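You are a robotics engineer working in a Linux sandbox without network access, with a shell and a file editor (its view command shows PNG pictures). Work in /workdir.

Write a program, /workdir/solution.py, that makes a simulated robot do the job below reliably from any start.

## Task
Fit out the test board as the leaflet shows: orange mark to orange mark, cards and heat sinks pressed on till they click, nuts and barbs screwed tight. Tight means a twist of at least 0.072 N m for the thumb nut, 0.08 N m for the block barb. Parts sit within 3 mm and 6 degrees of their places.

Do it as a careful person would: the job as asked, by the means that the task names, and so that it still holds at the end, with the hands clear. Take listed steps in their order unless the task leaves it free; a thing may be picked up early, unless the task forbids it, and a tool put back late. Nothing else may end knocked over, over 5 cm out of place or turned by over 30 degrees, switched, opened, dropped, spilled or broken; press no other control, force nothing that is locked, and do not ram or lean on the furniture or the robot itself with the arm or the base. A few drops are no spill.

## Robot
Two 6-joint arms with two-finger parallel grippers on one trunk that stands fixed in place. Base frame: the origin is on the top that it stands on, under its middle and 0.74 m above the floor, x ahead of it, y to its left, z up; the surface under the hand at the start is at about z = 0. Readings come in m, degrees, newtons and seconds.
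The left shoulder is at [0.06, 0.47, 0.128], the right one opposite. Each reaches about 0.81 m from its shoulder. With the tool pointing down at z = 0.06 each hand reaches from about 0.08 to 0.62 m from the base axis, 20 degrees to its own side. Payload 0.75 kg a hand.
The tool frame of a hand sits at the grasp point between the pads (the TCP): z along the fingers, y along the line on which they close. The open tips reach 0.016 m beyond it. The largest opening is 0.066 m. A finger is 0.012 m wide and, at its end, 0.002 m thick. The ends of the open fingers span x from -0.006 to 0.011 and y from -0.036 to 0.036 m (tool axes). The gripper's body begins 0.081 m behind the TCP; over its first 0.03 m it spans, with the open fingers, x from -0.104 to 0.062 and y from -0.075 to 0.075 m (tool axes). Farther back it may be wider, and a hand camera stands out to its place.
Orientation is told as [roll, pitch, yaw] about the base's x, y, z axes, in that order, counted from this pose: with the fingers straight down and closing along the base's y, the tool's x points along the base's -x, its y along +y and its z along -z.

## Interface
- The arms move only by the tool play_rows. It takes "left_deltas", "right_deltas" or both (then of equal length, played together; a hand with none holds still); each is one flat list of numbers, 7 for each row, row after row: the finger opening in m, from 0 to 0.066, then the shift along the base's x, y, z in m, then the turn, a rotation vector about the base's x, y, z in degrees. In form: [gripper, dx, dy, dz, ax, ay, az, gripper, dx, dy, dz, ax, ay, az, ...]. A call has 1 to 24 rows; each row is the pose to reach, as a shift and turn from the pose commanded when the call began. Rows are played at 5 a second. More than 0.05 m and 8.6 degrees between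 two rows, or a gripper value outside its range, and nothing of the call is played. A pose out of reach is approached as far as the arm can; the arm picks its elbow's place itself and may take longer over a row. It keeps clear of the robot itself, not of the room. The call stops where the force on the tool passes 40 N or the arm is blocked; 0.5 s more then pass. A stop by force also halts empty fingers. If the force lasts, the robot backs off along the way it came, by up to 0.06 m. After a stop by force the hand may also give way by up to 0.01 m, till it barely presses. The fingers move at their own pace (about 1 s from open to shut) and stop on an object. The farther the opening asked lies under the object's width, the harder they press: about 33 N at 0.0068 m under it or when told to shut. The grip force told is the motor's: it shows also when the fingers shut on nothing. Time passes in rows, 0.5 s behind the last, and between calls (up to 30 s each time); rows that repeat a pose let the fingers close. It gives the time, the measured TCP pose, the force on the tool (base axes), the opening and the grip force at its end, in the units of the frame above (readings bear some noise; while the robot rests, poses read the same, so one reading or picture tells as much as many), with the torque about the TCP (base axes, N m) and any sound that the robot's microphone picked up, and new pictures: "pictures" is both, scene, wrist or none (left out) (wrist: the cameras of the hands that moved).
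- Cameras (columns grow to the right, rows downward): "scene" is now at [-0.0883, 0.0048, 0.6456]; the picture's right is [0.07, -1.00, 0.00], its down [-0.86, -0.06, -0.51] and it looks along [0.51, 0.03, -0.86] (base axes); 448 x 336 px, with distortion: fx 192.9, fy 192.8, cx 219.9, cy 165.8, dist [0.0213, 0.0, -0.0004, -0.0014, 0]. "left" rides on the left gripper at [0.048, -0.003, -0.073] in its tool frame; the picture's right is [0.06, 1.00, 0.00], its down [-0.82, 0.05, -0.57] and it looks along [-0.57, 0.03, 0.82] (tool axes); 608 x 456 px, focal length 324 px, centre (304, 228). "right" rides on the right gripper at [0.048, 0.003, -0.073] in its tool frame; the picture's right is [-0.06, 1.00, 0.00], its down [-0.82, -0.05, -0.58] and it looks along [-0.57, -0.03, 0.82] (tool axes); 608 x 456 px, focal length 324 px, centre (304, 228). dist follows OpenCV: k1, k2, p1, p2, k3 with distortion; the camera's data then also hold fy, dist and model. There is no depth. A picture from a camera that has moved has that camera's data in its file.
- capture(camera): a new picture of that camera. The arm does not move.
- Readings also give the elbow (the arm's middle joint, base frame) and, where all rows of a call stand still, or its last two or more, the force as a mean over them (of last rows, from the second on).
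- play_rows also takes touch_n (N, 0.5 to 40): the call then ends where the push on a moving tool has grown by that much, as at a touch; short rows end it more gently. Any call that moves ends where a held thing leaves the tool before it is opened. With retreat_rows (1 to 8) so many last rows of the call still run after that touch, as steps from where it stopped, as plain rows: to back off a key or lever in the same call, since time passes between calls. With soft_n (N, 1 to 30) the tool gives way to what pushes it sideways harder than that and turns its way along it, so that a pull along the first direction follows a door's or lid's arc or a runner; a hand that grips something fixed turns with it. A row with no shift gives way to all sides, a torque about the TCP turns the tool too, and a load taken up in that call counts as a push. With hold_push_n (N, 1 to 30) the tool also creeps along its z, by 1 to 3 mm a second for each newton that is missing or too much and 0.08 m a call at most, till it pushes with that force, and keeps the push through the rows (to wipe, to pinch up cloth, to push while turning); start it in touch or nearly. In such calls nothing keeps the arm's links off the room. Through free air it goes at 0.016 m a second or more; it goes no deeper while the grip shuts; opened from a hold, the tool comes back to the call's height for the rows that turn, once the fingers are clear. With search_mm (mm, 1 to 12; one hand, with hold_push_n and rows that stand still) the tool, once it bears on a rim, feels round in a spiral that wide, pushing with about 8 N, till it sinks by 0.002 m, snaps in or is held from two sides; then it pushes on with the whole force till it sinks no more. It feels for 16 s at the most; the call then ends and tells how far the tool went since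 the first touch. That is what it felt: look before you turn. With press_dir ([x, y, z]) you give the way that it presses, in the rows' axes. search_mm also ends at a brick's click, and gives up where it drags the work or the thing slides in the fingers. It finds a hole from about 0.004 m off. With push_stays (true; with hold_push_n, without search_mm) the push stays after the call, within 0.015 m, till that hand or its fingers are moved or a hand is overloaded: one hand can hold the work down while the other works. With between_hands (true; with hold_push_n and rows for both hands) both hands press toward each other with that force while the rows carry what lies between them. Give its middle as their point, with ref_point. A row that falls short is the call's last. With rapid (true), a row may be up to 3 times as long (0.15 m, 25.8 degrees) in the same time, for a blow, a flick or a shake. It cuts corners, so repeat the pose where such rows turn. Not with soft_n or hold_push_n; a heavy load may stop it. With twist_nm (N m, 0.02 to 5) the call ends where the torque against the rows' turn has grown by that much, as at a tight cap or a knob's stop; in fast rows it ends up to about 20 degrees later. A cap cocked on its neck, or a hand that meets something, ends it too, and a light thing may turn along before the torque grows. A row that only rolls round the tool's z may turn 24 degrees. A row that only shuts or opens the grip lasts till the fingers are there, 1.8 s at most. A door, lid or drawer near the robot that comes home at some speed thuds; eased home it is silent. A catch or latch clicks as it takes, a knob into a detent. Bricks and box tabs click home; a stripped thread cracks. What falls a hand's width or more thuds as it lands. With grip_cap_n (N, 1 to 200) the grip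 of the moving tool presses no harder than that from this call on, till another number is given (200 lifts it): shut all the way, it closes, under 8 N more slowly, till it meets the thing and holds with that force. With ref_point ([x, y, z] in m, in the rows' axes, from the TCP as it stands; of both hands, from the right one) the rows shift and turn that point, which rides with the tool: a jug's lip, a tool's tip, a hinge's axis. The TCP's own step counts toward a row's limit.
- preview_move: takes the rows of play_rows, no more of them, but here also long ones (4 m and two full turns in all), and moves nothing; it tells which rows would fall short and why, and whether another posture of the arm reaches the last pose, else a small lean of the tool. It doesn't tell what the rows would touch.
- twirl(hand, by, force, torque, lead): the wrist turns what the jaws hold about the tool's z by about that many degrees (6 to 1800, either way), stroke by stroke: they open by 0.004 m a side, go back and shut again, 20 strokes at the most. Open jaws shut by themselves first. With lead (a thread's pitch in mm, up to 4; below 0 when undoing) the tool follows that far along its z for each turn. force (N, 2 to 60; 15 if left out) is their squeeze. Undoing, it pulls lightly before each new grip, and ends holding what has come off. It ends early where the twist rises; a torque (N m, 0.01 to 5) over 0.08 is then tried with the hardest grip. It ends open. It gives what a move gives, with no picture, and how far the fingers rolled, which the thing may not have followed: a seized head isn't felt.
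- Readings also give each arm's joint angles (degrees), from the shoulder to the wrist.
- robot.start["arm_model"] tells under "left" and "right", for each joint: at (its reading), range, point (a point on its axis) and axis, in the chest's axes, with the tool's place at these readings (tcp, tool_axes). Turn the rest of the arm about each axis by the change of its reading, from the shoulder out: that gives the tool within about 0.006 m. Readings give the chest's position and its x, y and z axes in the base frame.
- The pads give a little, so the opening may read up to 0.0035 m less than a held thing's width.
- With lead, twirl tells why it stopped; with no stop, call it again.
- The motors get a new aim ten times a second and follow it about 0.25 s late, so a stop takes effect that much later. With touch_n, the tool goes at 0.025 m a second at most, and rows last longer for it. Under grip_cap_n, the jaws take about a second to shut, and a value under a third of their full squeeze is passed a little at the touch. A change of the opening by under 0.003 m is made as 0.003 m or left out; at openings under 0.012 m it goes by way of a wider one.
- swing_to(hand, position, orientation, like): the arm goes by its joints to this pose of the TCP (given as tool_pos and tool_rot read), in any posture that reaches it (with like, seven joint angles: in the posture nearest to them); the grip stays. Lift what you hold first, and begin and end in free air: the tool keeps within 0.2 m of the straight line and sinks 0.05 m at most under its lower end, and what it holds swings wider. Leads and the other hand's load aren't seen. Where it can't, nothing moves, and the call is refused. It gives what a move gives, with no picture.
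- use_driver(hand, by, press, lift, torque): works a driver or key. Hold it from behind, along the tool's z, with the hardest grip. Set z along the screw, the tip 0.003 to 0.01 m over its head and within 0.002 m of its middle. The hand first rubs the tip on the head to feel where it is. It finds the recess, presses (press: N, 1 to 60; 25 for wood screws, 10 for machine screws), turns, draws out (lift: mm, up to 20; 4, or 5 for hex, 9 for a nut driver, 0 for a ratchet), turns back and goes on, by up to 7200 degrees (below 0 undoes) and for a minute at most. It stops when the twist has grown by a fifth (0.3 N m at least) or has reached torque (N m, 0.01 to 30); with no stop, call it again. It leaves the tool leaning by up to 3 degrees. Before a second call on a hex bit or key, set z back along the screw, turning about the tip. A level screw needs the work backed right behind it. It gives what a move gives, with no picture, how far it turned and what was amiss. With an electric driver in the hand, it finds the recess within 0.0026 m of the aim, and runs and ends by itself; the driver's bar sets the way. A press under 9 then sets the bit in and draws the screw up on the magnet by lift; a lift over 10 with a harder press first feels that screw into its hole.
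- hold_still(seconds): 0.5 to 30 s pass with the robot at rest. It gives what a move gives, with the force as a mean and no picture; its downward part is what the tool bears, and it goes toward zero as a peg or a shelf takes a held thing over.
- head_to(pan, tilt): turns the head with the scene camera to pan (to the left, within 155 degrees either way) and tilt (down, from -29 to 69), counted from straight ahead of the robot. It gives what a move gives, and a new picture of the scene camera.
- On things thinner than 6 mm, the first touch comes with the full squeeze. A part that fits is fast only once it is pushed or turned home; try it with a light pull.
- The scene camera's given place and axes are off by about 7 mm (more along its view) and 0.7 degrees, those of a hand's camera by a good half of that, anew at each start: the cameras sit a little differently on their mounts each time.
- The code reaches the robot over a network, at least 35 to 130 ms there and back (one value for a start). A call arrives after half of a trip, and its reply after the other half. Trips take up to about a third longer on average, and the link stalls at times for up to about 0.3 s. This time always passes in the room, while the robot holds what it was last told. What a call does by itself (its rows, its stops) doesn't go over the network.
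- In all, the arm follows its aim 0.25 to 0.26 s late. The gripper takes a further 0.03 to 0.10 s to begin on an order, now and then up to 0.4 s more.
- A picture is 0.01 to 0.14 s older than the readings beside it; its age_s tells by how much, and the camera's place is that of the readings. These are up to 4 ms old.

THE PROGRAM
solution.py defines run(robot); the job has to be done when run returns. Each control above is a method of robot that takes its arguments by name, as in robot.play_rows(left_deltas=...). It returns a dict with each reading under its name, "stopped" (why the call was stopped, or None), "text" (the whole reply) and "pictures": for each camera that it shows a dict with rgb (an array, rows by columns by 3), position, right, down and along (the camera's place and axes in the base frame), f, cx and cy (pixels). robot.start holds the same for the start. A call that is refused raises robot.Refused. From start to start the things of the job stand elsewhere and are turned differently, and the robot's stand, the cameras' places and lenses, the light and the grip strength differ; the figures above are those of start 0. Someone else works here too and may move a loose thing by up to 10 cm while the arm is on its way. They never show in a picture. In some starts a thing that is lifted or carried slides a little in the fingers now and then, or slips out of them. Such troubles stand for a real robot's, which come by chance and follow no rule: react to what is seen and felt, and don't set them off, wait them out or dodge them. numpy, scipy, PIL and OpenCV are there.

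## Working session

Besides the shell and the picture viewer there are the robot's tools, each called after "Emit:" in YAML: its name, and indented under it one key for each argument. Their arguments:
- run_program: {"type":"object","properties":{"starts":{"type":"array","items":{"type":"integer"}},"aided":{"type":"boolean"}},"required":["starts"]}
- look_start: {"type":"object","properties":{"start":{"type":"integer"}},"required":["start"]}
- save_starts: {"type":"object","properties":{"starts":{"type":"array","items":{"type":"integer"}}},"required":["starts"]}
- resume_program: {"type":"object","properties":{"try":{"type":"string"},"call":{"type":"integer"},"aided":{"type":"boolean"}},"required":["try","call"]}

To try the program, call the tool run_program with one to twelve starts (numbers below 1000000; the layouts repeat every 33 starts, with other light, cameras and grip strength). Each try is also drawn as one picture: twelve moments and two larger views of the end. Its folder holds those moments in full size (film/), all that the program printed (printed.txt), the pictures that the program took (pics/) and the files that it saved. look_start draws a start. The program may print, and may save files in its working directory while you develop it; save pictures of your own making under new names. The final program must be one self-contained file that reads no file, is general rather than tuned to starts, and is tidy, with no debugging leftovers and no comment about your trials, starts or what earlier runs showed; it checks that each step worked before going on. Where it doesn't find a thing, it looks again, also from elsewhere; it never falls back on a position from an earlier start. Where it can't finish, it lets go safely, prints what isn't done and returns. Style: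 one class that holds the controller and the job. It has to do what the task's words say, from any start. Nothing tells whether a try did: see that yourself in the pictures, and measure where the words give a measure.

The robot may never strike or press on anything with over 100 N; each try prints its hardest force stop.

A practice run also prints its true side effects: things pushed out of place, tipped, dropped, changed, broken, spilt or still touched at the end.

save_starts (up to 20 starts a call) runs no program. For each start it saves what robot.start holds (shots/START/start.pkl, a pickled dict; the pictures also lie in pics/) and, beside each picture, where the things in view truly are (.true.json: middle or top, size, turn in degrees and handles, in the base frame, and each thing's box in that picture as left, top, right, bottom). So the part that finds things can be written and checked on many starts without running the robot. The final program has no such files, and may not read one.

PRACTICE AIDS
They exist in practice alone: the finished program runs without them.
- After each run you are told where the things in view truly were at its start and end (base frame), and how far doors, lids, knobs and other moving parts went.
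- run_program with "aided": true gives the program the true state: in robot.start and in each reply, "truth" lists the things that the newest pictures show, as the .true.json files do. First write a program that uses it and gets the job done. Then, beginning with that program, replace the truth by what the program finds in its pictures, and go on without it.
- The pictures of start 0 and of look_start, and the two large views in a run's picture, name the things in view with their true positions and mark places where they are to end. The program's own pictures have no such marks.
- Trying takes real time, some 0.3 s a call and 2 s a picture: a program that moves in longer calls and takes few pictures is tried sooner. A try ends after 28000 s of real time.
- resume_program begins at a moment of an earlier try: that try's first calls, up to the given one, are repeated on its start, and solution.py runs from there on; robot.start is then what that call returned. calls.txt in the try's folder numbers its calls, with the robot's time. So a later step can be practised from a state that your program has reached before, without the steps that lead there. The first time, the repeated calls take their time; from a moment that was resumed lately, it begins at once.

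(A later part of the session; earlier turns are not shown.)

```bash
cd /workdir && cat src/70_find.py src/75_plan.py
```

```text
    # -------------------------------------------------------------------------- finding the parts

    def find_leaflet(self, views):
        def score(poses, fine):
            return likeness(LEAFLET, poses, views, fine)[0]

        seeds = grid(np.arange(300, 345, 5), np.arange(-80, 105, 5), np.radians([-4, -2, 0, 2, 4]))
        poses = frame(seeds * (1, 1, 0)) @ about(Z, seeds[:, 2])
        poses, values = climb(score, poses[np.argsort(-score(poses, 0))[:8]], (3, 3, 0, 0, 0, DEG), self.random)
        if values[0] > 0.3:
            self.leaflet = poses[0]

    def ground(self):
        """The height map of what a part can lie on."""
        heights = np.zeros(MAP_SHAPE, np.int16)
        for model, T in self.furniture() + self.resting():
            heap(heights, model, T)
        return cv2.erode(heights, np.ones((5, 5), np.uint8))

    def candidates(self, kind, views, poses, count, known=()):
        """The best fits to the pictures that grow out of the poses and the known ones, best first."""
        def score(poses, fine):
            edges, tints = likeness(kind.model, poses, views, fine)
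            at_home = (length(poses[:, None, :3, 3] - kind.homes[:, :3, 3]) < 7).any(1) & (poses[:, 2, 2] > 0.95)
            return edges + 0.5 * tints + 0.25 * at_home

        poses = poses[poses[:, 2, 3] < 70]
        poses = np.vstack([distinct(kind, poses, score(poses, 0), count), np.reshape(known, (-1, 4, 4))])
        if not len(poses):
            return []
        sway = min(8 / kind.radius, 0.25)
        poses, values = climb(score, poses, (2.5, 2.5, 1.5, sway / 2, sway / 2, sway), self.random, 4)
        poses, values = climb(score, poses[:count], (1.5, 1.5, 1.5, sway / 2, sway / 2, sway / 2), self.random, 5)
        return [Record(kind=kind, pose=pose, score=value) for pose, value in zip(poses, values)]

    def missing(self, kind):
        return len(kind.seats) - sum(part.kind is kind for part in self.parts)

    def forget(self, part):
        self.parts = [other for other in self.parts if other is not part]

    def unexplained(self, views, bare_board=True, ignored=None):
        """Copies of the views with all that is known masked. bare_board: nothing loose is expected on the board."""
        fixtures, others = self.furniture()[:2], self.furniture()[2:]
        bodies = self.resting(ignored) + [(PCB, UPRIGHT)] * bare_board
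        return [masked(masked(view, others, rim=8), bodies, fixtures) for view in views]

    def admit(self, part, views, sure):
        """Takes a candidate into the list of parts if it is sure, or likely and seen from near by."""
        place = part.pose[:3, 3]
        if touching(carry(part.pose, part.kind.outline), -1.5, self.resting()).any() or not self.missing(part.kind) or any(
                length(place - T[:3, 3]) < 12 for _, T in self.resting()) or any(
                kind is part.kind and length(place - blank) < 10 for kind, blank in self.blanks):
            return None
        close = sum(length(view.pose[:3, 3] - place) < 180 + part.kind.radius and unhidden(view, place[None], view.blockers)[0]
                    for view in views) > 1
        if sure or close and part.score > 0.6:
            part.seat, part.failures = None, 0
            self.parts.append(part)
            return True
        return None if close else False

    def identify(self, views, region, bare_board=True):
        """Adds the missing parts that the pictures show in the region. Gives the candidates that need a closer look."""
        ground, views, doubtful = self.ground(), self.unexplained(views, bare_board), []
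        for kind in filter(self.missing, LARGE_KINDS):
            poses = dropped(kind, poses_on_edges(kind, views, region), ground)
            for part in self.candidates(kind, views, poses, 8 + len(kind.homes), kind.homes):
                verdict = part.score > 0.4 and self.admit(part, views, part.score > 0.68)
                if verdict:
                    views = [masked(view, [(kind.model, part.pose)]) for view in views]
                elif verdict is False and part.score > 0.4:
                    doubtful.append(part)
                    break
        if doubtful or not any(map(self.missing, SMALL_KINDS)):
            return doubtful
        views, found = [masked(view, [(RACK, UPRIGHT)] * bare_board) for view in views], []
        for place, strength in list(zip(*knots_in(views, region)))[:8 + 2 * sum(map(self.missing, SMALL_KINDS))]:
            near = [view for view in views if unhidden(view, np.r_[place, 10][None], ())[0]]
            rivals = sorted((part for kind in SMALL_KINDS for part in self.candidates(
                kind, near, dropped(kind, poses_around(kind, place), ground), 3)[:1]), key=lambda part: -part.score)
            if len(rivals) > 1:
                found.append((rivals[0].score + strength, rivals[0].score - rivals[1].score, strength, rivals[0]))
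        for _, lead, strength, part in sorted(found, key=lambda entry: -entry[0]):
            if self.admit(part, views, part.score > 0.68 and lead > 0.06 and strength > 0.68) is False:
                doubtful.append(part)
        return doubtful[:sum(map(self.missing, SMALL_KINDS)) + 1]

    def look_closely(self, part, arms, near=None):
        """Two pictures of a part from near by and from different sides, by the first of the arms that gets them."""
        spot, views, heights = part.pose[:3, 3], [], self.heights(part)[0]
        for arm in arms:
            q = self.camera_at(arm, spot, 0.6, np.array([125, 165]) + part.kind.radius, 900, 150)
            q = q[within_range(arm, q, 2 * DEG) & self.is_free(arm, q, 3, 66, alone=True)]
            rays = (true_tool(arm, q) @ mount_frame(arm))[:, :3, 3] - spot
            line = spot + rays * np.linspace(0.08, 0.9, 30)[:, None, None]
            costs = (np.abs(q - (arm.q if near is None else near)).max(1) + 2 * (1 - unit(rays)[:, 2])
                     + 0.5 * np.minimum((line[..., 2] < height_at(heights, line)).sum(0), 6))
            for _ in range(min(len(q), 5)):
                best = np.argmin(costs)
                views += filter(None, [self.visit(arm, q[best])])
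                if len(views) > 1:
                    return views
                costs += 8 * np.maximum(0.6 - length(unit(rays) - unit(rays[best])), 0)
        return views

    def nearest_arms(self, place):
        return sorted(self.free_arms(), key=lambda arm: length(arm.shoulder[:2, 3] - place[:2]))

    def take_stock(self, views, region, bare_board=True):
        """Looks over the region, and closer where in doubt, till no part is missing. Tells whether that came about."""
        self.survey(views, region, 2)
        for _ in range(4):
            doubtful = self.identify(views, region, bare_board)
            if not any(map(self.missing, KINDS)) or not doubtful:
                break
            for part in doubtful:
                views += self.look_closely(part, self.nearest_arms(part.pose[:3, 3]))
        return not any(map(self.missing, KINDS))

    def sights_of(self, part, views):
        """The part in each picture, with all that may hide it."""
        bodies = [(model, T) for model, T in self.resting(part)
                  if length(T[:3, 3] - part.pose[:3, 3]) < 60 + part.kind.radius + length(model.corners).max()]
        return [(part.kind.model, view, view.blockers + bodies + self.furniture()[:2]) for view in views]

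    def examine(self, part, arms, near=None):
        """Finds a part's exact pose in new pictures from near by. Tells whether it is still there."""
        kind, part.views = part.kind, self.look_closely(part, arms, near)
        views, place = self.unexplained(part.views, False, part), part.pose[:2, 3]
        self.forget(part)
        ground = self.ground()
        poses = poses_on_edges(kind, views, place + [[-24], [24]], 6000) if kind.folds else poses_around(kind, place)
        found = self.candidates(kind, views, dropped(kind, poses, ground), 6, part.pose)
        fits = [(*fit_edges(self.sights_of(part, views), levelled(kind, option.pose)[0], doubt_of(2, 200 / kind.radius)),
                 option.score) for option in found if option.score > max(found[0].score - 0.08, 0.55)]
        if not fits:
            return False
        part.seen, _, part.share, part.score = max(fits, key=lambda fit: fit[2] + 0.5 * fit[3])
        part.seen, straight = levelled(kind, part.seen)
        if straight is not None:
            part.seen, _, part.share = fit_edges(self.sights_of(part, views), straight, doubt_of(2, (0.6, 0.6, 5)))
        part.pose = dropped(kind, part.seen[None], ground)[0]
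        if abs(part.pose[2, 3] - part.seen[2, 3]) > 3 or straight is None:
            part.pose = part.seen
        self.parts.append(part)
        return True

    # -------------------------------------------------------------------------- choosing grasps

    def reach_costs(self, arm, tools, widths, part, rise):
        """What it costs to have the hand at each of the tool frames around the part; infinite where it can't.

        The hand must also get to stand back from there, and to rise by that much."""
        shape, tools = tools.shape[:-2], raised(tools.reshape(-1, 4, 4), part.kind.skim)
        widths, q = np.broadcast_to(widths, shape).ravel(), joints_for(arm, tools)
        rows = np.flatnonzero(within_range(arm, q, 2 * DEG) & (carry(tools, PALM.corners)[..., 2].min(1) > 5))
        for away in (backed(tools, STAND_OFF), raised(tools, rise)):
            rows = rows[within_range(arm, joints_for(arm, away[rows]), 1.5 * DEG)] if len(rows) else rows
        costs = np.full(len(q), np.inf)
        for width in np.unique(widths[rows]):
            own = rows[widths[rows] == width]
            for play, cost in ((PLAY[0], 0.6), (PLAY[1], 0.0)):
                own = own[self.is_free(arm, q[own], 0, min(width + play, 66), part, alone=True)]
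                costs[own] = cost
        slack = np.abs(q[:, None] - JOINT_RANGE[arm.name]).min(1) / np.radians([15, 15, 25, 20, 15, 40])
        return (costs + 0.4 * (np.maximum(1 - slack, 0) ** 2).sum(1)).reshape(shape)

    def grasp_costs(self, part, poses, rise):
        """The costs of all grasps at each of the part's poses (arms x poses x grasps)."""
        kind = part.kind
        return kind.cost + np.array([self.reach_costs(arm, poses[:, None] @ kind.grasps, kind.width, part, rise)
                                     for arm in self.arms])

    def free_seats(self, kind):
        taken = [part.seat for part in self.parts if part.kind is kind]
        return [seat for seat in range(len(kind.seats)) if seat not in taken]

    def table_places(self, part, count):
        """Poses in which the part can be put down on the bare table, half of them within reach of both arms."""
        kind, heights = part.kind, self.heights(part)[0]
        room = cv2.distanceTransform(np.uint8(heights <= heights.min()), cv2.DIST_L2, 3)
        spots = np.c_[self.random.uniform(*TABLE, (20000, 2)), np.zeros(20000)]
        spots = spots[room.take(cell_of(spots)) > kind.radius + 12]
        shared = np.max([length(spots - arm.shoulder[:3, 3]) for arm in self.arms], 0)
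        spots = np.vstack([spots[np.argsort(shared)[:6 * count:12]], spots[length(spots) < 420][:count // 2]])
        rests = kind.rests[self.random.choice(len(kind.rests), len(spots)) * (self.random.random(len(spots)) < 0.4)]
        poses = frame(spots) @ about(Z, self.random.uniform(0, 2 * np.pi, len(spots))) @ rests
        return raised(poses, -carry(poses, kind.model.corners)[..., 2:].min(1))

    def meeting_places(self, count):
        """Poses in the air between the arms at which one can hand a part to the other."""
        spots = carry(self.base, self.random.uniform((190, -70, 170), (400, 70, 330), (count, 3)))
        return frame(spots, Rotation.from_quat(self.random.normal(size=(count, 4))).as_matrix())

    def hands_agree(self, kind, first, width):
        """Which of a kind's grasps leave room for another hand that holds the part with the first."""
        bodies = hand_bodies(first, width + PLAY[1])
        points = np.array([hand_points(width + PLAY[1])[0] for width in kind.width])
        places = points @ np.swapaxes(kind.grasps[:, :3, :3], 1, 2) + kind.grasps[:, None, :3, 3]
        return ~touching(places, 6 + 6 * (points[..., 2] < -40), bodies).any(1)

    def plan(self, part, thorough):
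        """What it costs to get the part fitted from each grasp of each arm, and from each stop on the way."""
        kind = part.kind
        seats = (kind.seats[self.free_seats(kind), None] @ spins_of(kind)[:kind.folds or 1]).reshape(-1, 4, 4)
        final = np.where(kind.fits, self.grasp_costs(part, seats, kind.entry + 25).min(1), np.inf)
        plan = Record(held=final, final=final, table=np.zeros((0, 4, 4)), air=np.zeros((0, 4, 4)))
        if not thorough:
            return plan
        plan.table = self.table_places(part, 160)
        on_table = self.grasp_costs(part, plan.table, LIFT)
        if kind.radius > 50:
            plan.air = self.meeting_places(900)
            in_air = self.grasp_costs(part, plan.air, 0)
            clash = np.where([self.hands_agree(kind, *grasp) for grasp in zip(kind.grasps, kind.width)], 0, np.inf)
        for _ in range(3):
            plan.from_table = STOP_COST + (on_table + plan.held[:, None]).min((0, 2))
            held = (on_table + plan.from_table[:, None]).min(1)
            if len(plan.air):
                plan.from_air = STOP_COST + in_air + plan.held[:, None]
                onward = np.array([(plan.from_air[::-1] + row).min(2) for row in clash]).transpose(1, 2, 0)
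                held = np.minimum(held, (in_air + onward).min(1))
            plan.held = np.minimum(final, held)
        return plan

    def choose_grasp(self, part, plan):
        """The cost, the arm and the number of the best grasp of a resting part."""
        costs = self.grasp_costs(part, part.pose[None], LIFT)[:, 0] + plan.held
        costs += self.random.uniform(0, 0.02 + 0.5 * part.failures, costs.shape)
        side, grasp = np.unravel_index(np.argmin(costs), costs.shape)
        return costs[side, grasp], self.arms[side], grasp
```

```bash
cd /workdir && cat src/80_handle.py dev/x_base.py dev/x_fit1.py; cat dev/lg.sh dev/build.py
```

```text
    # -------------------------------------------------------------------------- taking and putting down

    def opening_at(self, arm, tool, width, part):
        """How far the fingers can open around a part, with the tool there."""
        q, wide = joints_for(arm, raised(tool, part.kind.skim))[None], min(width + PLAY[1], 66)
        return wide if self.is_free(arm, q, 0, wide, part, alone=True)[0] else min(width + PLAY[0], 66)

    def holds(self, arm):
        return arm.load is not None and -4.5 < arm.width - arm.load.kind.width[arm.grasp] < 2

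    def take(self, arm, part, grasp):
        """Takes a part from where it rests, or from the other hand."""
        kind, width, giver = part.kind, part.kind.width[grasp], self.other(arm)
        tool = part.pose @ kind.grasps[grasp]
        self.set_fingers(arm, self.opening_at(arm, tool, width, part))
        self.travel(arm, joints_for(arm, backed(tool, STAND_OFF)), rest=1)
        seen, _, share = fit_edges(self.sights_of(part, [self.look(arm)]), part.seen, doubt_of(1, 40 / kind.radius),
                                   reaches=(8, 4, 2, 2))
        self.note('stand-off', part, gap(seen, part.seen), share)
        if share < 0.5 * part.share:
            raise Setback(f'the {kind.name} is not where it was')
        tool = nudged(tool, np.r_[gap(seen, part.seen)[:3] + part.seen[:3, 3] - part.pose[:3, 3], 0, 0, 0])
        self.slide(arm, backed(tool, 0.8 * STAND_OFF), backed(tool, 4), speed=12, rest=1)
        self.slide(arm, tool, speed=5, rest=1)
        miss = gap(tool, self.tool(arm))
        self.note('arrived', part, miss)
        if length(miss[:3]) > 3:
            raise Setback(f'the fingers do not get around the {kind.name}')
        self.settle(arm, tool, 0.5, 2)
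        miss = gap(invert(self.tool(arm)) @ tool, UPRIGHT) * (1, 0, 1, 0, 1, 0)
        self.note('settled', part, miss)
        self.set_fingers(arm, 0, grip_cap_n=kind.squeeze)
        self.follow(arm, [arm.q], rest=2, touches=True)
        arm.load, arm.grasp, arm.grip = part, grasp, nudged(UPRIGHT, miss) @ invert(kind.grasps[grasp])
        self.note('closed', part, arm.width - width, arm.squeeze)
        if not self.holds(arm):
            arm.load = None
            raise Setback(f'the fingers missed the {kind.name}')
        if giver.load is part:
            self.let_go(giver)
        else:
            self.slide(arm, raised(self.tool(arm), LIFT), speed=12, rest=1)
        arm.share = 0
        self.check_grip(arm)

    def check_grip(self, arm):
        """Takes a picture, and finds in it where the part lies in the hand."""
        kind, view = arm.load.kind, self.look(arm)
        if not self.holds(arm):
            raise Setback(f'the {kind.name} has slipped out')
        view = Record(**{**vars(view), 'pose': mount_frame(arm)})
        sights = [(kind.model, view, hand_bodies(UPRIGHT, kind.width[arm.grasp])[:2])]
        grip, _, share = fit_edges(sights, arm.grip, doubt_of((0.8, 0.3, 0.5), (1, 2, 1)), reaches=(6, 3, 2, 2))
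        self.note('grip', arm.load, gap(grip, arm.grip), share, gap(grip, invert(kind.grasps[arm.grasp])))
        if share < max(0.8 * arm.share, 0.35):
            starts = nudged(arm.grip, grid((-3, 0, 3), [0], (-3, 0, 3, 6), [0], np.radians([-8, 0, 8]), [0]))
            fits = [fit_edges(sights, start, doubt_of((3, 0.3, 2), (1, 8, 1)), reaches=(8, 4, 2, 2)) for start in starts]
            slid, _, better = max(fits, key=lambda fit: fit[2])
            self.note('slid?', arm.load, gap(slid, arm.grip), better)
            if better > 1.15 * share:
                grip, share = slid, better
        arm.grip, arm.share = grip, share

    def held_pose(self, arm):
        return self.tool(arm) @ arm.grip

    def let_go(self, arm):
        """Opens the fingers and draws the hand back."""
        part, tool = arm.load, self.tool(arm)
        opening = self.opening_at(arm, tool, part.kind.width[arm.grasp], part)
        part.pose, arm.load = self.held_pose(arm), None
        self.set_fingers(arm, opening)
        self.follow(arm, [arm.q], rest=1, touches=True)
        self.slide(arm, backed(tool, STAND_OFF), speed=10, rest=1)

    def put_down(self, arm, pose):
        part = arm.load
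        self.travel(arm, joints_for(arm, raised(pose, LIFT) @ invert(arm.grip)), rest=1)
        self.check_grip(arm)
        tool = pose @ invert(arm.grip)
        self.slide(arm, raised(tool, 15), raised(tool, 4), speed=12, rest=1)
        self.slide(arm, raised(tool, -2.5), speed=4, rest=1, touches=True)
        self.note('put', part, gap(self.held_pose(arm), pose))
        self.let_go(arm)
        part.pose = pose

    def hand_over(self, arm, plan, costs):
        """Passes the part to the other hand at the best meeting place (costs: places x its grasps) that suits both."""
        part, taker, now = arm.load, self.other(arm), arm.q
        for place, grasp in np.transpose(np.unravel_index(np.argsort(costs, None)[:200], costs.shape)):
            if not np.isfinite(costs[place, grasp]):
                break
            given, taken = plan.air[place] @ invert(arm.grip), plan.air[place] @ part.kind.grasps[grasp]
            clear = True
            for arm.q in joints_for(arm, np.array([backed(given, STAND_OFF), given])):
                clear &= self.is_free(taker, joints_for(taker, np.array([taken, backed(taken, STAND_OFF)])), 0,
                                      part.kind.width[grasp] + PLAY[1], part).all()
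            goal, arm.q = arm.q, now
            if clear:
                self.travel(arm, goal, rest=1)
                self.check_grip(arm)
                part.pose = part.seen = self.held_pose(arm)
                part.share = 0.4
                return self.take(taker, part, grasp)
        raise Setback(f'the hands cannot pass the {part.kind.name}')

    def move_on(self, arm, plan):
        """Takes the held part to its seat if the grip allows that, else to the best stop on the way there."""
        part, kind, side = arm.load, arm.load.kind, int(arm is self.arms[1])
        width, seats = kind.width[arm.grasp], self.free_seats(kind)
        poses = kind.seats[seats, None] @ spins_of(kind)
        costs = self.reach_costs(arm, poses @ invert(arm.grip), width, part, kind.entry + 25)
        if kind.way == 'screw':
            costs += np.abs(joints_for(arm, poses @ invert(arm.grip))[..., 5])
        if kind.fits[arm.grasp] and np.isfinite(costs).any():
            seat, spin = np.unravel_index(np.argmin(costs), costs.shape)
            return self.fit(arm, seats[seat], poses[seat, spin])
        plan = plan if len(plan.table) else self.plan(part, True)
        on_table = self.reach_costs(arm, plan.table @ invert(arm.grip), width, part, LIFT) + plan.from_table
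        if len(plan.air):
            in_air = self.reach_costs(arm, plan.air @ invert(arm.grip), width, part, 0)[:, None] + plan.from_air[1 - side]
            in_air[:, ~self.hands_agree(kind, invert(arm.grip), width)] = np.inf
            if in_air.min() < on_table.min():
                return self.hand_over(arm, plan, in_air)
        if not np.isfinite(on_table).any():
            raise Setback(f'no place for the {kind.name}')
        return self.put_down(arm, plan.table[np.argmin(on_table)])

    def pick_up(self, part):
        """Takes a resting part in the way that gets it fitted best. Gives the plan for that."""
        cost, arm, grasp, plan = self.best_grasp(part)
        near = joints_for(arm, part.pose @ part.kind.grasps[grasp]) if np.isfinite(cost) else None
        if not self.examine(part, [arm, self.other(arm)] if np.isfinite(cost) else self.nearest_arms(part.pose[:3, 3]), near):
            raise Setback(f'the {part.kind.name} is not where it was')
        cost, arm, grasp, plan = self.best_grasp(part)
        self.note('examined', part, part.share, part.score, gap(part.seen, part.pose), cost, arm.name, grasp)
        if not np.isfinite(cost):
            raise Setback(f'no grasp gets the {part.kind.name} fitted')
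        self.take(arm, part, grasp)
        return plan

    def best_grasp(self, part):
        for thorough in (False, True):
            plan = self.plan(part, thorough)
            cost, arm, grasp = self.choose_grasp(part, plan)
            if cost < STOP_COST:
                break
        return cost, arm, grasp, plan

    def holder(self, part):
        return next((arm for arm in self.arms if arm.load is part), None)

    def install(self, part):
        for _ in range(5):
            plan = self.pick_up(part)
            while self.holder(part):
                self.move_on(self.holder(part), plan)
            if part.seat is not None:
                return
        raise Setback(f'the {part.kind.name} does not get to its seat')

    def start_up(self):
        """Finds the board, the arms' errors, the leaflet and the parts."""
        self.find_board()
        views = []
        for arm in self.nearest_arms(np.zeros(2)):
            self.furnish(75, 30)
            views += self.calibrate(arm)
        views = [self.place_view(view) for view in views]
        self.find_leaflet(views)
        self.furnish(75)
        self.take_stock(views, TABLE)
        self.furnish()
import sys,time,pickle,os,traceback,re; sys.path.insert(0,'/workdir/dev')
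from job import *
np.set_printoptions(precision=2,suppress=True,linewidth=190)
KIND={k.name:k for k in KINDS}
def plain(bodies):
    names={id(m):n for n,m in dict(F1=FINGERS[1],F0=FINGERS[-1],PALM=PALM,FORE=FORE,UPPER=UPPER).items()}; names.update({id(k.model):k.name for k in KINDS})
    return [(names[id(m)],T) for m,T in bodies]
def fmt(x):
    if isinstance(x,np.ndarray) and x.shape==(6,): return '[%.1f %.1f %.1f | %.1f %.1f %.1f]'%(*x[:3],*x[3:]/DEG)
    if isinstance(x,np.ndarray): return str(x.round(1))
    return '%.2f'%x if isinstance(x,(float,np.floating)) else str(x)
class Logged(Job):
    def __init__(s,robot):
        sys.stdout=open('out.txt','w',buffering=1); os.makedirs('w',exist_ok=True)
        s.n=0; s.tag=''; s.things={}; s.moves=[]; s.views=[]; s.t0=time.time(); super().__init__(robot); s.heed(robot.start)
        s.start_no=int(re.search(r'start(\d+)',os.getcwd()).group(1))
    def heed(s,r):
        s.truth=r.get('truth') or []
        for t in s.truth:
            c=np.array(t['centre'])*1000
            for k in list(s.things):
                if k[0]==t['name'] and length(c-k[1:])<5: del s.things[k]
            s.things[(t['name'],*c)]=t
    def shift(s): return np.r_[np.round((s.base[:2,3]-(-303,-25))/50)*50+(-303,-25),0]
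    def true_near(s,part,place=None):
        place=part.pose[:3,3] if place is None else place
        c=[(np.array(t['centre'])*1000+s.shift(),t) for t in s.truth if t['name']==part.kind.name]
        if not c: return ''
        p,t=min(c,key=lambda c:length(c[0]-place)); return 'true %s yaw %s tilt %s'%(p.round(),t.get('yaw'),t.get('tilt'))
    def note(s,what,part,*a):
        print('%4d'%s.n,what,*[fmt(x) for x in a], ('%s at %s up %s %s'%(part.kind.name,part.pose[:3,3].round(1),part.pose[2,:3].round(2),s.true_near(part))) if what in('examined','verified') else '')
    def call(s,control,**a):
        r=super().call(control,**a); s.n+=1; s.heed(r)
        extra=[l for l in r['text'].split('\n') if l and not l.startswith(('t:','left_','right_','chest','head pan','left joints','right joints','truth','stops so far'))]
        if control not in('capture','head_to') and extra: print('    ',s.n,control,'|'.join(extra)[:420],'| stopped:' if r.get('stopped') else '',r.get('stopped') or '')
        return r
    def play(s,arm,rows,opening=None,touches=False,**o):
        q0,l0=arm.q,arm.lag; ok=super().play(arm,rows,opening,touches,**o); s.moves.append((s.n,arm.name,q0,l0,np.array(rows),arm.q,arm.lag,arm.force,ok,{**o,'touches':touches})); return ok
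    def shoot(s,cam):
        v=super().shoot(cam); v.n=s.n; cv2.imwrite('w/%03d.png'%s.n,v.rgb[:,:,::-1]); return v
    def place_view(s,v):
        v=super().place_view(v); a=v.arm
        if not hasattr(v,'tag'): v.tag,v.truth=s.tag,s.truth
        pickle.dump(dict(n=v.n,tag=v.tag,arm=a.name,q=v.q,pose=v.pose,tool=v.tool,width=v.width,f=v.f,fix=v.fix,truth=v.truth,blockers=plain(v.blockers),cover=plain(v.cover),
            mount=mount_frame(a),load=a.load and (a.load.kind.name,a.grasp,a.grip),parts=[(p.kind.name,p.pose,p.seat) for p in s.parts]),open('w/%03d.pkl'%v.n,'wb'))
        return v
    def save(s,name='state.pkl'):
        ix=lambda p:None if p is None else [i for i,q in enumerate(s.parts) if q is p][0]
        pickle.dump(dict(n=s.n,arms=[{**vars(a),'load':ix(a.load)} for a in s.arms],base=s.base,moves=s.moves if name=='state.pkl' else [],things=s.things,leaflet=s.leaflet,blanks=[(k.name,p) for k,p in s.blanks],
            parts=[{**{k:v for k,v in vars(p).items() if k!='views'},'kind':p.kind.name} for p in s.parts]),open(name,'wb'))
        print('saved',name,s.n,'calls',round(time.time()-s.t0),'s real',round(time.process_time(),1),'s cpu, t',s.reply.get('t'))
    def mark(s): s.save('w/at%d.pk'%s.n)
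    def restore(s,name):
        st=pickle.load(open(name,'rb')); s.parts=[Record(**{**p,'kind':KIND[p['kind']]}) for p in st['parts']]
        s.arms=[Record(**{**a,'load':None if a['load'] is None else s.parts[a['load']]}) for a in st['arms']]
        s.base,s.leaflet,s.n=st['base'],st['leaflet'],st['n']; s.blanks=[(KIND[k],p) for k,p in st['blanks']]; s.furnish(); s.read(s.robot.start)
import sys; sys.path.insert(0,'/workdir/dev')
from x_base import *
class J(Logged):
    def state(s,what,arm,pose): s.note(what,arm.load,gap(s.held_pose(arm),pose),'F',arm.force,'w %.1f'%arm.width)
    def peek(s,arm,pose,what='peek'):
        g,st,sh,e,n=arm.grip,arm.stray,arm.share,arm.errors.copy(),len(arm.sightings)
        s.check_grip(arm); s.state(what+' seen',arm,pose); print('      ',s.true_near(arm.load,pose[:3,3]),'stray change',fmt(arm.stray-st))
        arm.grip,arm.stray,arm.share,arm.errors=g,st,sh,e; del arm.sightings[n:]
    def down(s,arm):
        T=s.tool(arm); return unit(np.diff(forward(joints_for(arm,np.array([T,raised(T,-10)])))[:,:3,3],axis=0)[0]).tolist()
    def fit(s,arm,seat,pose):
        part=arm.load; kind=part.kind; at=lambda h:raised(pose,h)@invert(arm.grip); s.tag='fit'
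        s.travel(arm,joints_for(arm,at(kind.entry+25)))
        for k in range(3):
            s.slide(arm,at(kind.entry+9),speed=8,rest=1); s.check_grip(arm); s.state('hover',arm,pose); print('      stray',fmt(arm.stray))
            s.slide(arm,at(kind.entry+4),speed=4,rest=1); s.state('lower',arm,pose)
            s.settle(arm,at(kind.entry+3),0.25,4); s.state('settled',arm,pose); s.mark()
            s.slide(arm,at(kind.entry-4),speed=2,rest=1,touches=True); s.state('probe',arm,pose)
            h=gap(s.held_pose(arm),pose)[2]
            if h<kind.entry-2 or kind.entry<6: break
            s.peek(arm,pose)
            if k==1:
                s.play(arm,[arm.q]*3,hold_push_n=8,search_mm=3,press_dir=s.down(arm)); s.state('searched',arm,pose); break
        if kind.entry>6:
            s.slide(arm,at(-3),speed=3,rest=1,touches=True); s.state('down',arm,pose)
        s.peek(arm,pose)
        if kind.way=='press':
            for F in (12,22,30):
                s.play(arm,[arm.q]*20,hold_push_n=F,press_dir=s.down(arm)); s.state('pressed %d'%F,arm,pose); click='click' in s.reply['text']; s.peek(arm,pose)
                if click: break
        if kind.way=='screw':
            s.play(arm,[arm.q]*8,hold_push_n=4,press_dir=s.down(arm)); s.state('pressed',arm,pose); s.mark()
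            for k in range(5):
                r=s.call('twirl',hand=arm.name,by=360 if k==0 else 1080,lead=kind.pitch,torque=0.12); s.state('twirled',arm,pose); arm.lag=np.zeros(6); arm.opening=arm.width
                v=s.look(arm); print('      ',s.true_near(part,pose[:3,3]),{k:v for k,v in r.items() if k not in('text','pictures','truth') and not k.startswith(('left','right','chest'))})
                if r['stopped'] or 'twist' in r['text']: break
        s.let_go(arm); part.pose=pose; part.seat=seat; s.tag='verify'
        views=[s.look(arm)]+s.look_closely(part,[arm])
        T,_,sh=fit_edges(s.sights_of(part,views),pose,doubt_of((1.5,1.5,4),3),reaches=(12,6,3,2,2)); s.note('verified',part,gap(T,pose),sh)
def run(robot):
    j=J(robot)
    try:
        j.start_up(); j.mark(); print([(k.name,j.missing(k)) for k in KINDS if j.missing(k)])
        todo={0:[0,4,5,5,6,6,7],7:[0,4,5,6,7,7],4:[1,2,3,8,8,9],12:[9,8,3,2,1],1:[0,4,7,5,6],10:[8,1,2,3,9]}[j.start_no]
        for k in todo:
            kind=KINDS[k]; parts=[p for p in j.parts if p.kind is kind and p.seat is None]
            if not parts: continue
            part=min(parts,key=lambda p:j.choose_grasp(p,j.plan(p,False))[0]); print('=====',kind.name); j.tag='pick'
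            try: j.install(part)
            except Setback as e:
                print('SETBACK',e)
                for a in j.arms:
                    if a.load is not None: j.let_go(a)
                    else: j.set_fingers(a,max(a.width,30)); j.slide(a,backed(j.tool(a),35))
            j.mark()
    except Exception: print(traceback.format_exc())
    finally: j.save()
#!/bin/bash
# lg.sh run [extra exclusion regex]
grep -v -E "^saved|stops so far: [0-9]+, the hardest at [0-9]+ N  $|stray \[${2:+|$2}" /workdir/runs/$1/out.txt | sed -e 's/; the commanded pose.*//' -e "s/stray change.*//" -e "s/{'stopped.*//" -e 's/-0\.0\b/0/g' -e 's/\b0\.0\b/0/g' -e 's/  */ /g' | cut -c1-230
import glob,sys
src=''.join(open(f).read() for f in sorted(glob.glob('/workdir/src/[0-9]*.py')))
open('/workdir/dev/job.py','w').write(src)
print(len(src.split('\n')),'lines')
```

```bash
cd /workdir && cat src/15_solids.py src/22_room.py src/35_fit.py
```

```text
# ------------------------------------------------------------------------------------ solids

COLOURS = (None, 'grey', 'dark', 'blue', 'green', 'gold', 'orange', 'red')


def solid(corners, colour=None, seen=True):
    """A convex solid. The cameras look for its edges only if it is seen."""
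    return Record(corners=np.asarray(corners, float), colour=colour, seen=seen, normal=None)


def span(size):
    return (-size / 2, size / 2) if np.isscalar(size) else size


def box(x, y, z, colour=None, seen=True):
    """Each side is a range, or a length about zero."""
    return solid(grid(span(x), span(y), span(z)), colour, seen)


def circle(diameter, z, at=(0, 0)):
    angles = np.linspace(0, 2 * np.pi, 12 if diameter < 8 else 16 if diameter < 15 else 24, endpoint=False)
    radius = diameter / (1 + np.cos(angles[1] / 2))
    return np.c_[at[0] + radius * np.cos(angles), at[1] + radius * np.sin(angles), np.full(len(angles), z)]


def drum(diameter, z, at=(0, 0), colour=None, seen=True):
    return solid(np.vstack([circle(diameter, z[0], at), circle(diameter, z[1], at)]), colour, seen)


def mark(corners, normal, colour=None):
    """A flat outline on a surface: a print, or the mouth of a hole."""
    return Record(corners=np.asarray(corners, float), colour=colour, seen=True, normal=np.asarray(normal, float))


def patch(x, y, z, normal=Z, colour=None):
    (x0, x1), (y0, y1) = span(x), span(y)
    return mark([(x0, y0, z), (x1, y0, z), (x1, y1, z), (x0, y1, z)], normal, colour)


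def ring(diameter, hole, z, at=(0, 0), colour=None):
    return [drum(diameter, z, at, colour), mark(circle(hole, z[1], at), Z), mark(circle(hole, z[0], at), -Z)]


def rounded_box(x, y, z, radius, colour=None):
    middles = grid(span(x - 2 * radius), span(y - 2 * radius))
    return solid(np.vstack([circle(2 * radius, height, at) for at in middles for height in z]), colour)


def placed(T, pieces):
    return [Record(corners=carry(T, piece.corners), colour=piece.colour, seen=piece.seen,
                   normal=None if piece.normal is None else T[:3, :3] @ piece.normal) for piece in pieces]


def hull_of(piece):
    """The planes, the edges (two ends, two normals) and the triangles (corners, normal) of a piece."""
    corners = piece.corners
    if piece.normal is not None:
        sides = [(a, b, piece.normal, piece.normal) for a, b in zip(corners, np.roll(corners, 1, 0))]
        return np.zeros((0, 4)), sides, [(a, b, corners.mean(0), normal) for a, b, normal, _ in sides]
    hull = ConvexHull(corners)
    normals, edges = hull.equations[:, :3], []
    for i, (triangle, neighbours) in enumerate(zip(hull.simplices, hull.neighbors)):
        edges += [(*corners[np.delete(triangle, k)], normals[i], normals[j])
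                  for k, j in enumerate(neighbours) if j > i and normals[i] @ normals[j] < 0.9999]
    faces = [(*corners[triangle], normal) for triangle, normal in zip(hull.simplices, normals)]
    return np.unique(hull.equations.round(5), axis=0), edges, faces


def build(pieces, step=2.0):
    """A model: its solids' planes, points along its edges, and points on its faces with their colours."""
    planes, edges, skin, random = [], [], [], np.random.default_rng(0)
    for piece in pieces:
        own, sides, faces = hull_of(piece)
        planes += [own] if len(own) else []
        for a, b, left, right in sides if piece.seen else ():
            count = max(1, round(length(b - a) / step))
            rounded = piece.normal is None and left @ right > 0.8
            edges += [np.r_[a + (b - a) * (k + 0.5) / count, unit(b - a), left, right, rounded, length(b - a) / count]
                      for k in range(count)]
        for a, b, c, normal in faces:
            share = random.dirichlet((1, 1, 1), int(length(np.cross(b - a, c - a)) / 2 / step ** 2 + random.random()))
            skin += [np.r_[point, normal, COLOURS.index(piece.colour)] for point in share @ [a, b, c]]
    model = Record(pieces=pieces, planes=np.vstack(planes), firsts=np.cumsum([0] + [len(own) for own in planes])[:-1],
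                   corners=np.vstack([piece.corners for piece in pieces if piece.normal is None]))
    edges, skin = np.reshape(edges, (-1, 14)), np.reshape(skin, (-1, 7))
    left, right = 0.2 * edges[:, 6:9], 0.2 * edges[:, 9:12]
    sharp = length(left - right)[:, None] > 0.2
    model.edges = edges[np.all([distance_to(model, edges[:, :3] + beside) > 0 for beside in (
        left + right, left + right - 2 * sharp * right, left + right - 2 * sharp * left)], 0)]
    model.skin = skin[distance_to(model, skin[:, :3] + 0.2 * skin[:, 3:6]) > 0]
    return model


def distance_to(model, points):
    """About how far the points lie outside the model; below zero, inside."""
    heights = points @ model.planes[:, :3].T + model.planes[:, 3]
    return np.maximum.reduceat(heights, model.firsts, axis=-1).min(-1)


def hidden_by(model, eye, points):
    """Which points the model hides from the eye (all in the model's frame)."""
    at_eye = model.planes[:, :3] @ eye + model.planes[:, 3] + 0.1
    at_point = points @ model.planes[:, :3].T + model.planes[:, 3] + 0.1
    crossing = at_eye / np.where(np.abs(at_eye - at_point) < 1e-9, -1e-9, at_eye - at_point)
    entering = at_eye > at_point + 1e-9
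    enter = np.maximum.reduceat(np.where(entering, crossing, 0), model.firsts, axis=1)
    leave = np.minimum.reduceat(np.where(entering, 1, crossing), model.firsts, axis=1)
    return (enter < leave).any(1)
STUDS, MEMORY_ROWS = grid((44, -44), (40, -40)), (78, -78, 102, -102)
POSTS = [(92, 85), (92, 5), (92, -27), (92, -69), (-68, 29), (-68, -29)]
RACK_ROWS = (187, 219, 251, 283)


def slot(half):
    """A card slot along x, with a tower at each end."""
    return [box(2 * half, 8.4, (14, 21.7)), box((-half, 9 - half), 8.4, (14, 29.7)),
            box((half - 9, half), 8.4, (14, 29.7))]


def trough(outer, inner, floor, top):
    """A block with a groove; outer and inner are each a range in x and one in y."""
    (x0, x1), (y0, y1), (a0, a1), (b0, b1) = *outer, *inner
    return [box(*outer, (0, floor), seen=False), box((x0, a0), (y0, y1), (0, top)), box((a1, x1), (y0, y1), (0, top)),
            box((x0, x1), (y0, b0), (0, top)), box((x0, x1), (b1, y1), (0, top))]


BOARD = build([
    box((-92, 156), 268, (0, 5)), box((-82, 146), 244, (5, BOARD_TOP)), box(51.4, 44, (14, 17.8)),
    box((82, 102), (12, 78), (14, 16.5)), box((77, 107), (-63, -33), (14, 16.5)), box((-74, -62), 44, (14, 16.5)),
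    box((82, 122), (107, 118), (14, 27)), box((82, 136), (-119, -106), (14, 29)),
    *[drum(4, (14, 23.5), at) for at in POSTS], *[drum(8, (14, 26.8), at) for at in STUDS],
    *[drum(4, (14, 53.7), at) for at in STUDS], *placed(frame((134, 10, 0)) @ about(Z, np.pi / 2), slot(48.8)),
    *[piece for y in MEMORY_ROWS for piece in placed(frame(y * Y), slot(73))]], 3)
PCB = build(BOARD.pieces[1:], 200)
STORES = build([
    *[piece for y in RACK_ROWS for piece in trough(((-88, 72), (y - 16, y + 16)), ((-76, 60), (y - 4, y + 4)), 4, 18)],
    *trough(((105, 149), (172, 348)), ((116, 134), (184, 336)), 4, 28),
    box((-85, 59), (-348, -172), (0, 4)), box((-73, -49), (-221, -195), (0, 14)),
    *[drum(3.4, (0, 10), at) for at in grid((-13, 27), (-197, -239, -281, -323))],
    *[piece for y in (-272, -318) for piece in ring(22, 14.2, (0, 10), (-58, y))]], 3)
RACK = build([box((-88, 72), (171, 299), (0, 18)), box((105, 149), (172, 348), (0, 28))], 200)
ROOM = build([box((-460, 440), (630, 640), (0, 3000)), box((432, 440), (-760, 640), (0, 3000)),
              box((-88, 160), (-760, -450), (0, 22)), box((-75, 145), (-760, -470), (0, 105)),
              box((215, 440), (-760, -580), (0, 280))], 200)
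MAST = build([drum(96, (0, 50)), drum(80, (0, 110)), drum(60, (0, 900))], 200)
ARM_FOOT = build([drum(212, (-128, -116)), drum(136, (-128, -40)), box((-195, 0), 115, (-128, -55))], 200)
LEAFLET = build([solid(np.vstack([grid((-96, 96), (-210, 210), [0]), grid([52.5], (-210, 210), [265])]), seen=False),
                 mark([(-96.3, -210, 0), (-96.3, 210, 0), (52.2, 210, 265), (52.2, -210, 265)], (-0.87, 0, 0.49), 'grey')], 6)
# The leaflet may stand anywhere in here until it has been seen.
LEAFLET_ROOM = build([solid(np.vstack([grid((205, 440), (-275, 310), [0]), grid((355, 440), (-275, 310), [275])]))], 200)
TABLE = np.array([(-360, -440), (415, 595)])
MAP_CORNER, MAP_SHAPE = np.array([-460, -760]), (900, 1400)
MARGINS = (0.8, 3, 7, 14, 24)

# ------------------------------------------------------------------------------------ the hands

TIP, PAD_MIDDLE = 16.0, 3.2


def finger(side):
    """One finger with its inner face at y = 0. The marks are the lines of its outline that the camera sees."""
    body = np.array([(-1.7, 0, TIP), (8.2, 0, TIP), (-1.7, 1.8, TIP), (8.2, 1.8, TIP), (15.3, 13, -15), (-10, 13, -15),
                     (-22, 0, -57), (26, 0, -57), (-22, 26, -57), (26, 26, -57), *grid((-22, 26), (0, 26), [-74])])
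    lines = np.array([(body[3], body[4]), (body[1], body[0]), (body[0], (-13.3, 2.8, -30))])
    flip, toward = np.array([1, side, 1]), unit((48, 0, -73))
    return build([solid(body * flip, seen=False)], 2), build(
        [box(1, 1, (-300, -299), seen=False), *[mark(line * flip, toward) for line in lines]], 2)


def outline_points(model, spacing):
    """Points all over a model, about that far apart."""
    dense = build([solid(piece.corners) for piece in model.pieces if piece.normal is None], spacing / 2)
    points = np.vstack([dense.edges[:, :3], dense.skin[:, :3]])
    return np.vstack([model.corners, points[np.unique(np.floor(points / spacing), axis=0, return_index=True)[1]]])


FINGERS, FINGER_LINES = ({side: finger(side)[k] for side in (-1, 1)} for k in (0, 1))
PALM = build([box(44, 152, (-99, -73)), box((-104, 25), 50, (-137, -96)), box((20, 66), 44, (-112, -66)),
              box(64, 64, (-225, -130))], 200)
UPPER = build([box(44, 56, (110, 270)), box((-25, 85), 96, (255, 325))], 200)
FORE = build([box(50, 96, (-25, 90)), box(56, 64, (90, 325))], 200)
FINGER_POINTS = np.vstack([points[(points[:, 2] <= high) & (points[:, 2] > low)] for points, high, low in (
    (outline_points(FINGERS[1], 3.5), TIP, 6), (outline_points(FINGERS[1], 8), 6, -25),
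    (outline_points(FINGERS[1], 16), -25, -80))])
PALM_POINTS, UPPER_POINTS, FORE_POINTS = outline_points(PALM, 26), outline_points(UPPER, 70), outline_points(FORE, 70)
HAND_MARKS = np.array([(0, 0, TIP), (0, 75, -75), (0, -75, -75)])


def hand_points(opening):
    """Points on the hand, and for each the least margin (a place in MARGINS) that it keeps."""
    one = FINGER_POINTS + opening / 2 * Y
    points = np.vstack([one, one * (1, -1, 1), PALM_POINTS])
    return points, (points[:, 2] < 6).astype(int) + (points[:, 2] < -40)


def hand_bodies(tool, opening):
    return [(FINGERS[side], tool @ frame(side * opening / 2 * Y)) for side in (-1, 1)] + [(PALM, tool)]


def touching(points, margin, bodies):
    """Which points come nearer to one of the bodies (a model and its frame) than the margin."""
    hit, margin = np.zeros(points.shape[:-1], bool), np.broadcast_to(margin, points.shape[:-1])
    for model, T in bodies:
        corners = carry(T, model.corners)
        near = ((points > corners.min(0) - MARGINS[-1]) & (points < corners.max(0) + MARGINS[-1])).all(-1)
        if near.any():
            hit[near] |= distance_to(model, carry(invert(T), points[near])) < margin[near]
    return hit


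def heap(heights, model, T):
    """Raises a height map (1 mm cells, heights in 0.1 mm) to the top of a model."""
    normals = model.planes[:, :3] @ T[:3, :3].T
    planes = np.float32(np.c_[normals, model.planes[:, 3] - normals @ T[:3, 3] - 0.2])
    solids = [piece for piece in model.pieces if piece.normal is None]
    for piece, own in zip(solids, np.split(planes, model.firsts[1:])):
        corners = carry(T, piece.corners)[:, :2] - MAP_CORNER
        low, high = np.clip([corners.min(0), corners.max(0) + 2], 0, MAP_SHAPE).astype(int)
        x, y = (np.arange(low[k], high[k], dtype=np.float32) + MAP_CORNER[k] for k in (0, 1))
        top, bottom = np.full((2, len(x), len(y)), [[[3000]], [[-1000]]], np.float32)
        for a, b, c, d in own:
            level = -(a * x[:, None] + b * y + d) / (c if abs(c) > 1e-5 else 1e-5)
            top, bottom = (np.minimum(top, level), bottom) if c > -1e-5 else (top, np.maximum(bottom, level))
        window = heights[low[0]:high[0], low[1]:high[1]]
        window[:] = np.maximum(window, np.where(top >= bottom, 10 * top - 2, 0))


def cell_of(points):
    i = np.clip(points[..., 0] + np.float32(0.5 - MAP_CORNER[0]), 0, MAP_SHAPE[0] - 1).astype(np.int32)
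    j = np.clip(points[..., 1] + np.float32(0.5 - MAP_CORNER[1]), 0, MAP_SHAPE[1] - 1).astype(np.int32)
    return i * MAP_SHAPE[1] + j


def height_at(heights, points):
    return heights.take(cell_of(points)) / 10


def with_margins(heights):
    """The height map grown by each of the margins."""
    sizes = [2 * round(0.85 * margin) + 1 for margin in MARGINS]
    return np.stack([cv2.dilate(heights, np.ones((size, size), np.uint8)) + np.int16(10 * margin)
                     for size, margin in zip(sizes, MARGINS)])


# ------------------------------------------------------------------------------------ fitting models to pictures

def tone_of(view):
    """The picture, slightly smoothed. Also notes its grain."""
    if not hasattr(view, 'tone'):
        view.tone = cv2.GaussianBlur(view.rgb, (0, 0), 0.7)
        steps = np.diff(view.tone[:160:2, ::4].astype(float), axis=0)
        view.grain = float(np.mean(np.sort(length(steps), None)[:steps.size // 5])) / 2 + 0.1
    return view.tone


def edge_strength(view, slope, brightness):
    """From 0 to 1: how sure a slope of the tone is an edge, in shade as in light."""
    slope = np.maximum(slope - 0.7 * view.grain, 0)
    return slope / (slope + 1.5 * view.grain + 0.015 * (brightness + 25))


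def unhidden(view, points, blockers):
    pixels, depth = project(view, points)
    clear = (depth > 20) & ((pixels > 3) & (pixels < np.array(view.rgb.shape[1::-1]) - 4)).all(1)
    for model, T in blockers:
        back = invert(T)
        clear[clear] = ~hidden_by(model, (back @ view.pose)[:3, 3], carry(back, points[clear]))
    return clear


def edges_in_view(model, T, view, blockers=()):
    """The model's visible edge points: places, pixels, normals in the picture, and lengths in pixels."""
    edges = model.edges
    sight = unit((invert(T) @ view.pose)[:3, 3] - edges[:, :3])
    left, right = (sight * edges[:, 6:9]).sum(1), (sight * edges[:, 9:12]).sum(1)
    edges = edges[np.where(edges[:, 12] > 0, left * right < 0, np.maximum(left, right) > 0.12)]
    edges = edges[unhidden(view, carry(T, edges[:, :3]), [(model, T), *blockers])]
    points = carry(T, edges[:, :3])
    pixels = project(view, points)[0]
    along = project(view, points + (edges[:, 3:6] * edges[:, 13:]) @ T[:3, :3].T)[0] - pixels
    return points, pixels, unit(along)[:, ::-1] * (1, -1), length(along)


def edge_profiles(view, pixels, normals, reach):
    """The edges that cross each point's normal within reach: offsets and strengths from 0 to 1."""
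    offsets = np.arange(-reach - 2, reach + 3, dtype=float)
    spots = (pixels[:, None, None] + offsets[:, None, None] * normals[:, None, None]
             + np.array([-1.0, 0, 1])[:, None] * (normals[:, ::-1] * (1, -1))[:, None, None]).astype(np.float32)
    tone = cv2.remap(tone_of(view), spots.reshape(len(pixels), -1, 2), None, cv2.INTER_LINEAR,
                     borderMode=cv2.BORDER_REPLICATE).reshape(len(pixels), -1, 3, 3).astype(np.float32)
    across = length((tone[:, 2:] - tone[:, :-2]).mean(2)) / 2
    sideways = length(tone[:, 1:-1, 2] - tone[:, 1:-1, 0])[:, 1:-1] / 2
    before, here, after = across[:, :-2], across[:, 1:-1], across[:, 2:]
    peak = (here > before) & (here >= after)
    fine = np.where(peak, (after - before) / np.maximum(4 * here - 2 * before - 2 * after, 1e-9), 0)
    return offsets[2:-2] + fine, peak * edge_strength(view, here - 0.8 * sideways, tone[:, 2:-2, 1, 1])


def fit_edges(sights, T, doubt, prior=None, reaches=(4, 2, 2)):
    """Lays a model's edges on those in the pictures.

    sights: (model, view, blockers) for each picture; doubt: the covariance of the prior frame.
    Gives the frame, its covariance and the share of the edges that the pictures bear out."""
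    prior, stiffness = T if prior is None else prior, np.linalg.inv(doubt)
    normal, share = stiffness, 0.0
    for reach in reaches:
        rows = []
        for model, view, blockers in sights:
            points, pixels, normals, sizes = edges_in_view(model, T, view, blockers)
            if len(points):
                slopes = np.einsum('na,nai->ni', normals, pixel_slopes(view, points, T[:3, 3]))
                rows.append((slopes, sizes, *edge_profiles(view, pixels, normals, reach)))
        if not rows:
            return T, doubt, 0.0
        slopes, sizes, offsets, strengths = (np.concatenate(column) for column in zip(*rows))
        step, pull, each = np.zeros(6), gap(prior, T), np.arange(len(slopes))
        for width in np.geomspace(0.55 * reach, 0.6, 5):
            misses = offsets - (slopes @ step)[:, None]
            votes = strengths * np.exp(-0.5 * (misses / width) ** 2)
            best = votes.argmax(1)
            weight = votes[each, best] * strengths[each, best] * sizes / 8 / 0.4 ** 2
            normal = stiffness + slopes.T @ (weight[:, None] * slopes)
            step = np.linalg.solve(normal, stiffness @ pull + slopes.T @ (weight * offsets[each, best]))
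        T, share = nudged(T, step), sizes @ votes[each, best] / sizes.sum()
    return T, np.linalg.inv(normal), share


def doubt_of(shift, degrees):
    """A covariance from the spreads along and about the three axes."""
    return np.diag(np.r_[np.broadcast_to(shift, 3), np.broadcast_to(degrees, 3) * DEG] ** 2)
```

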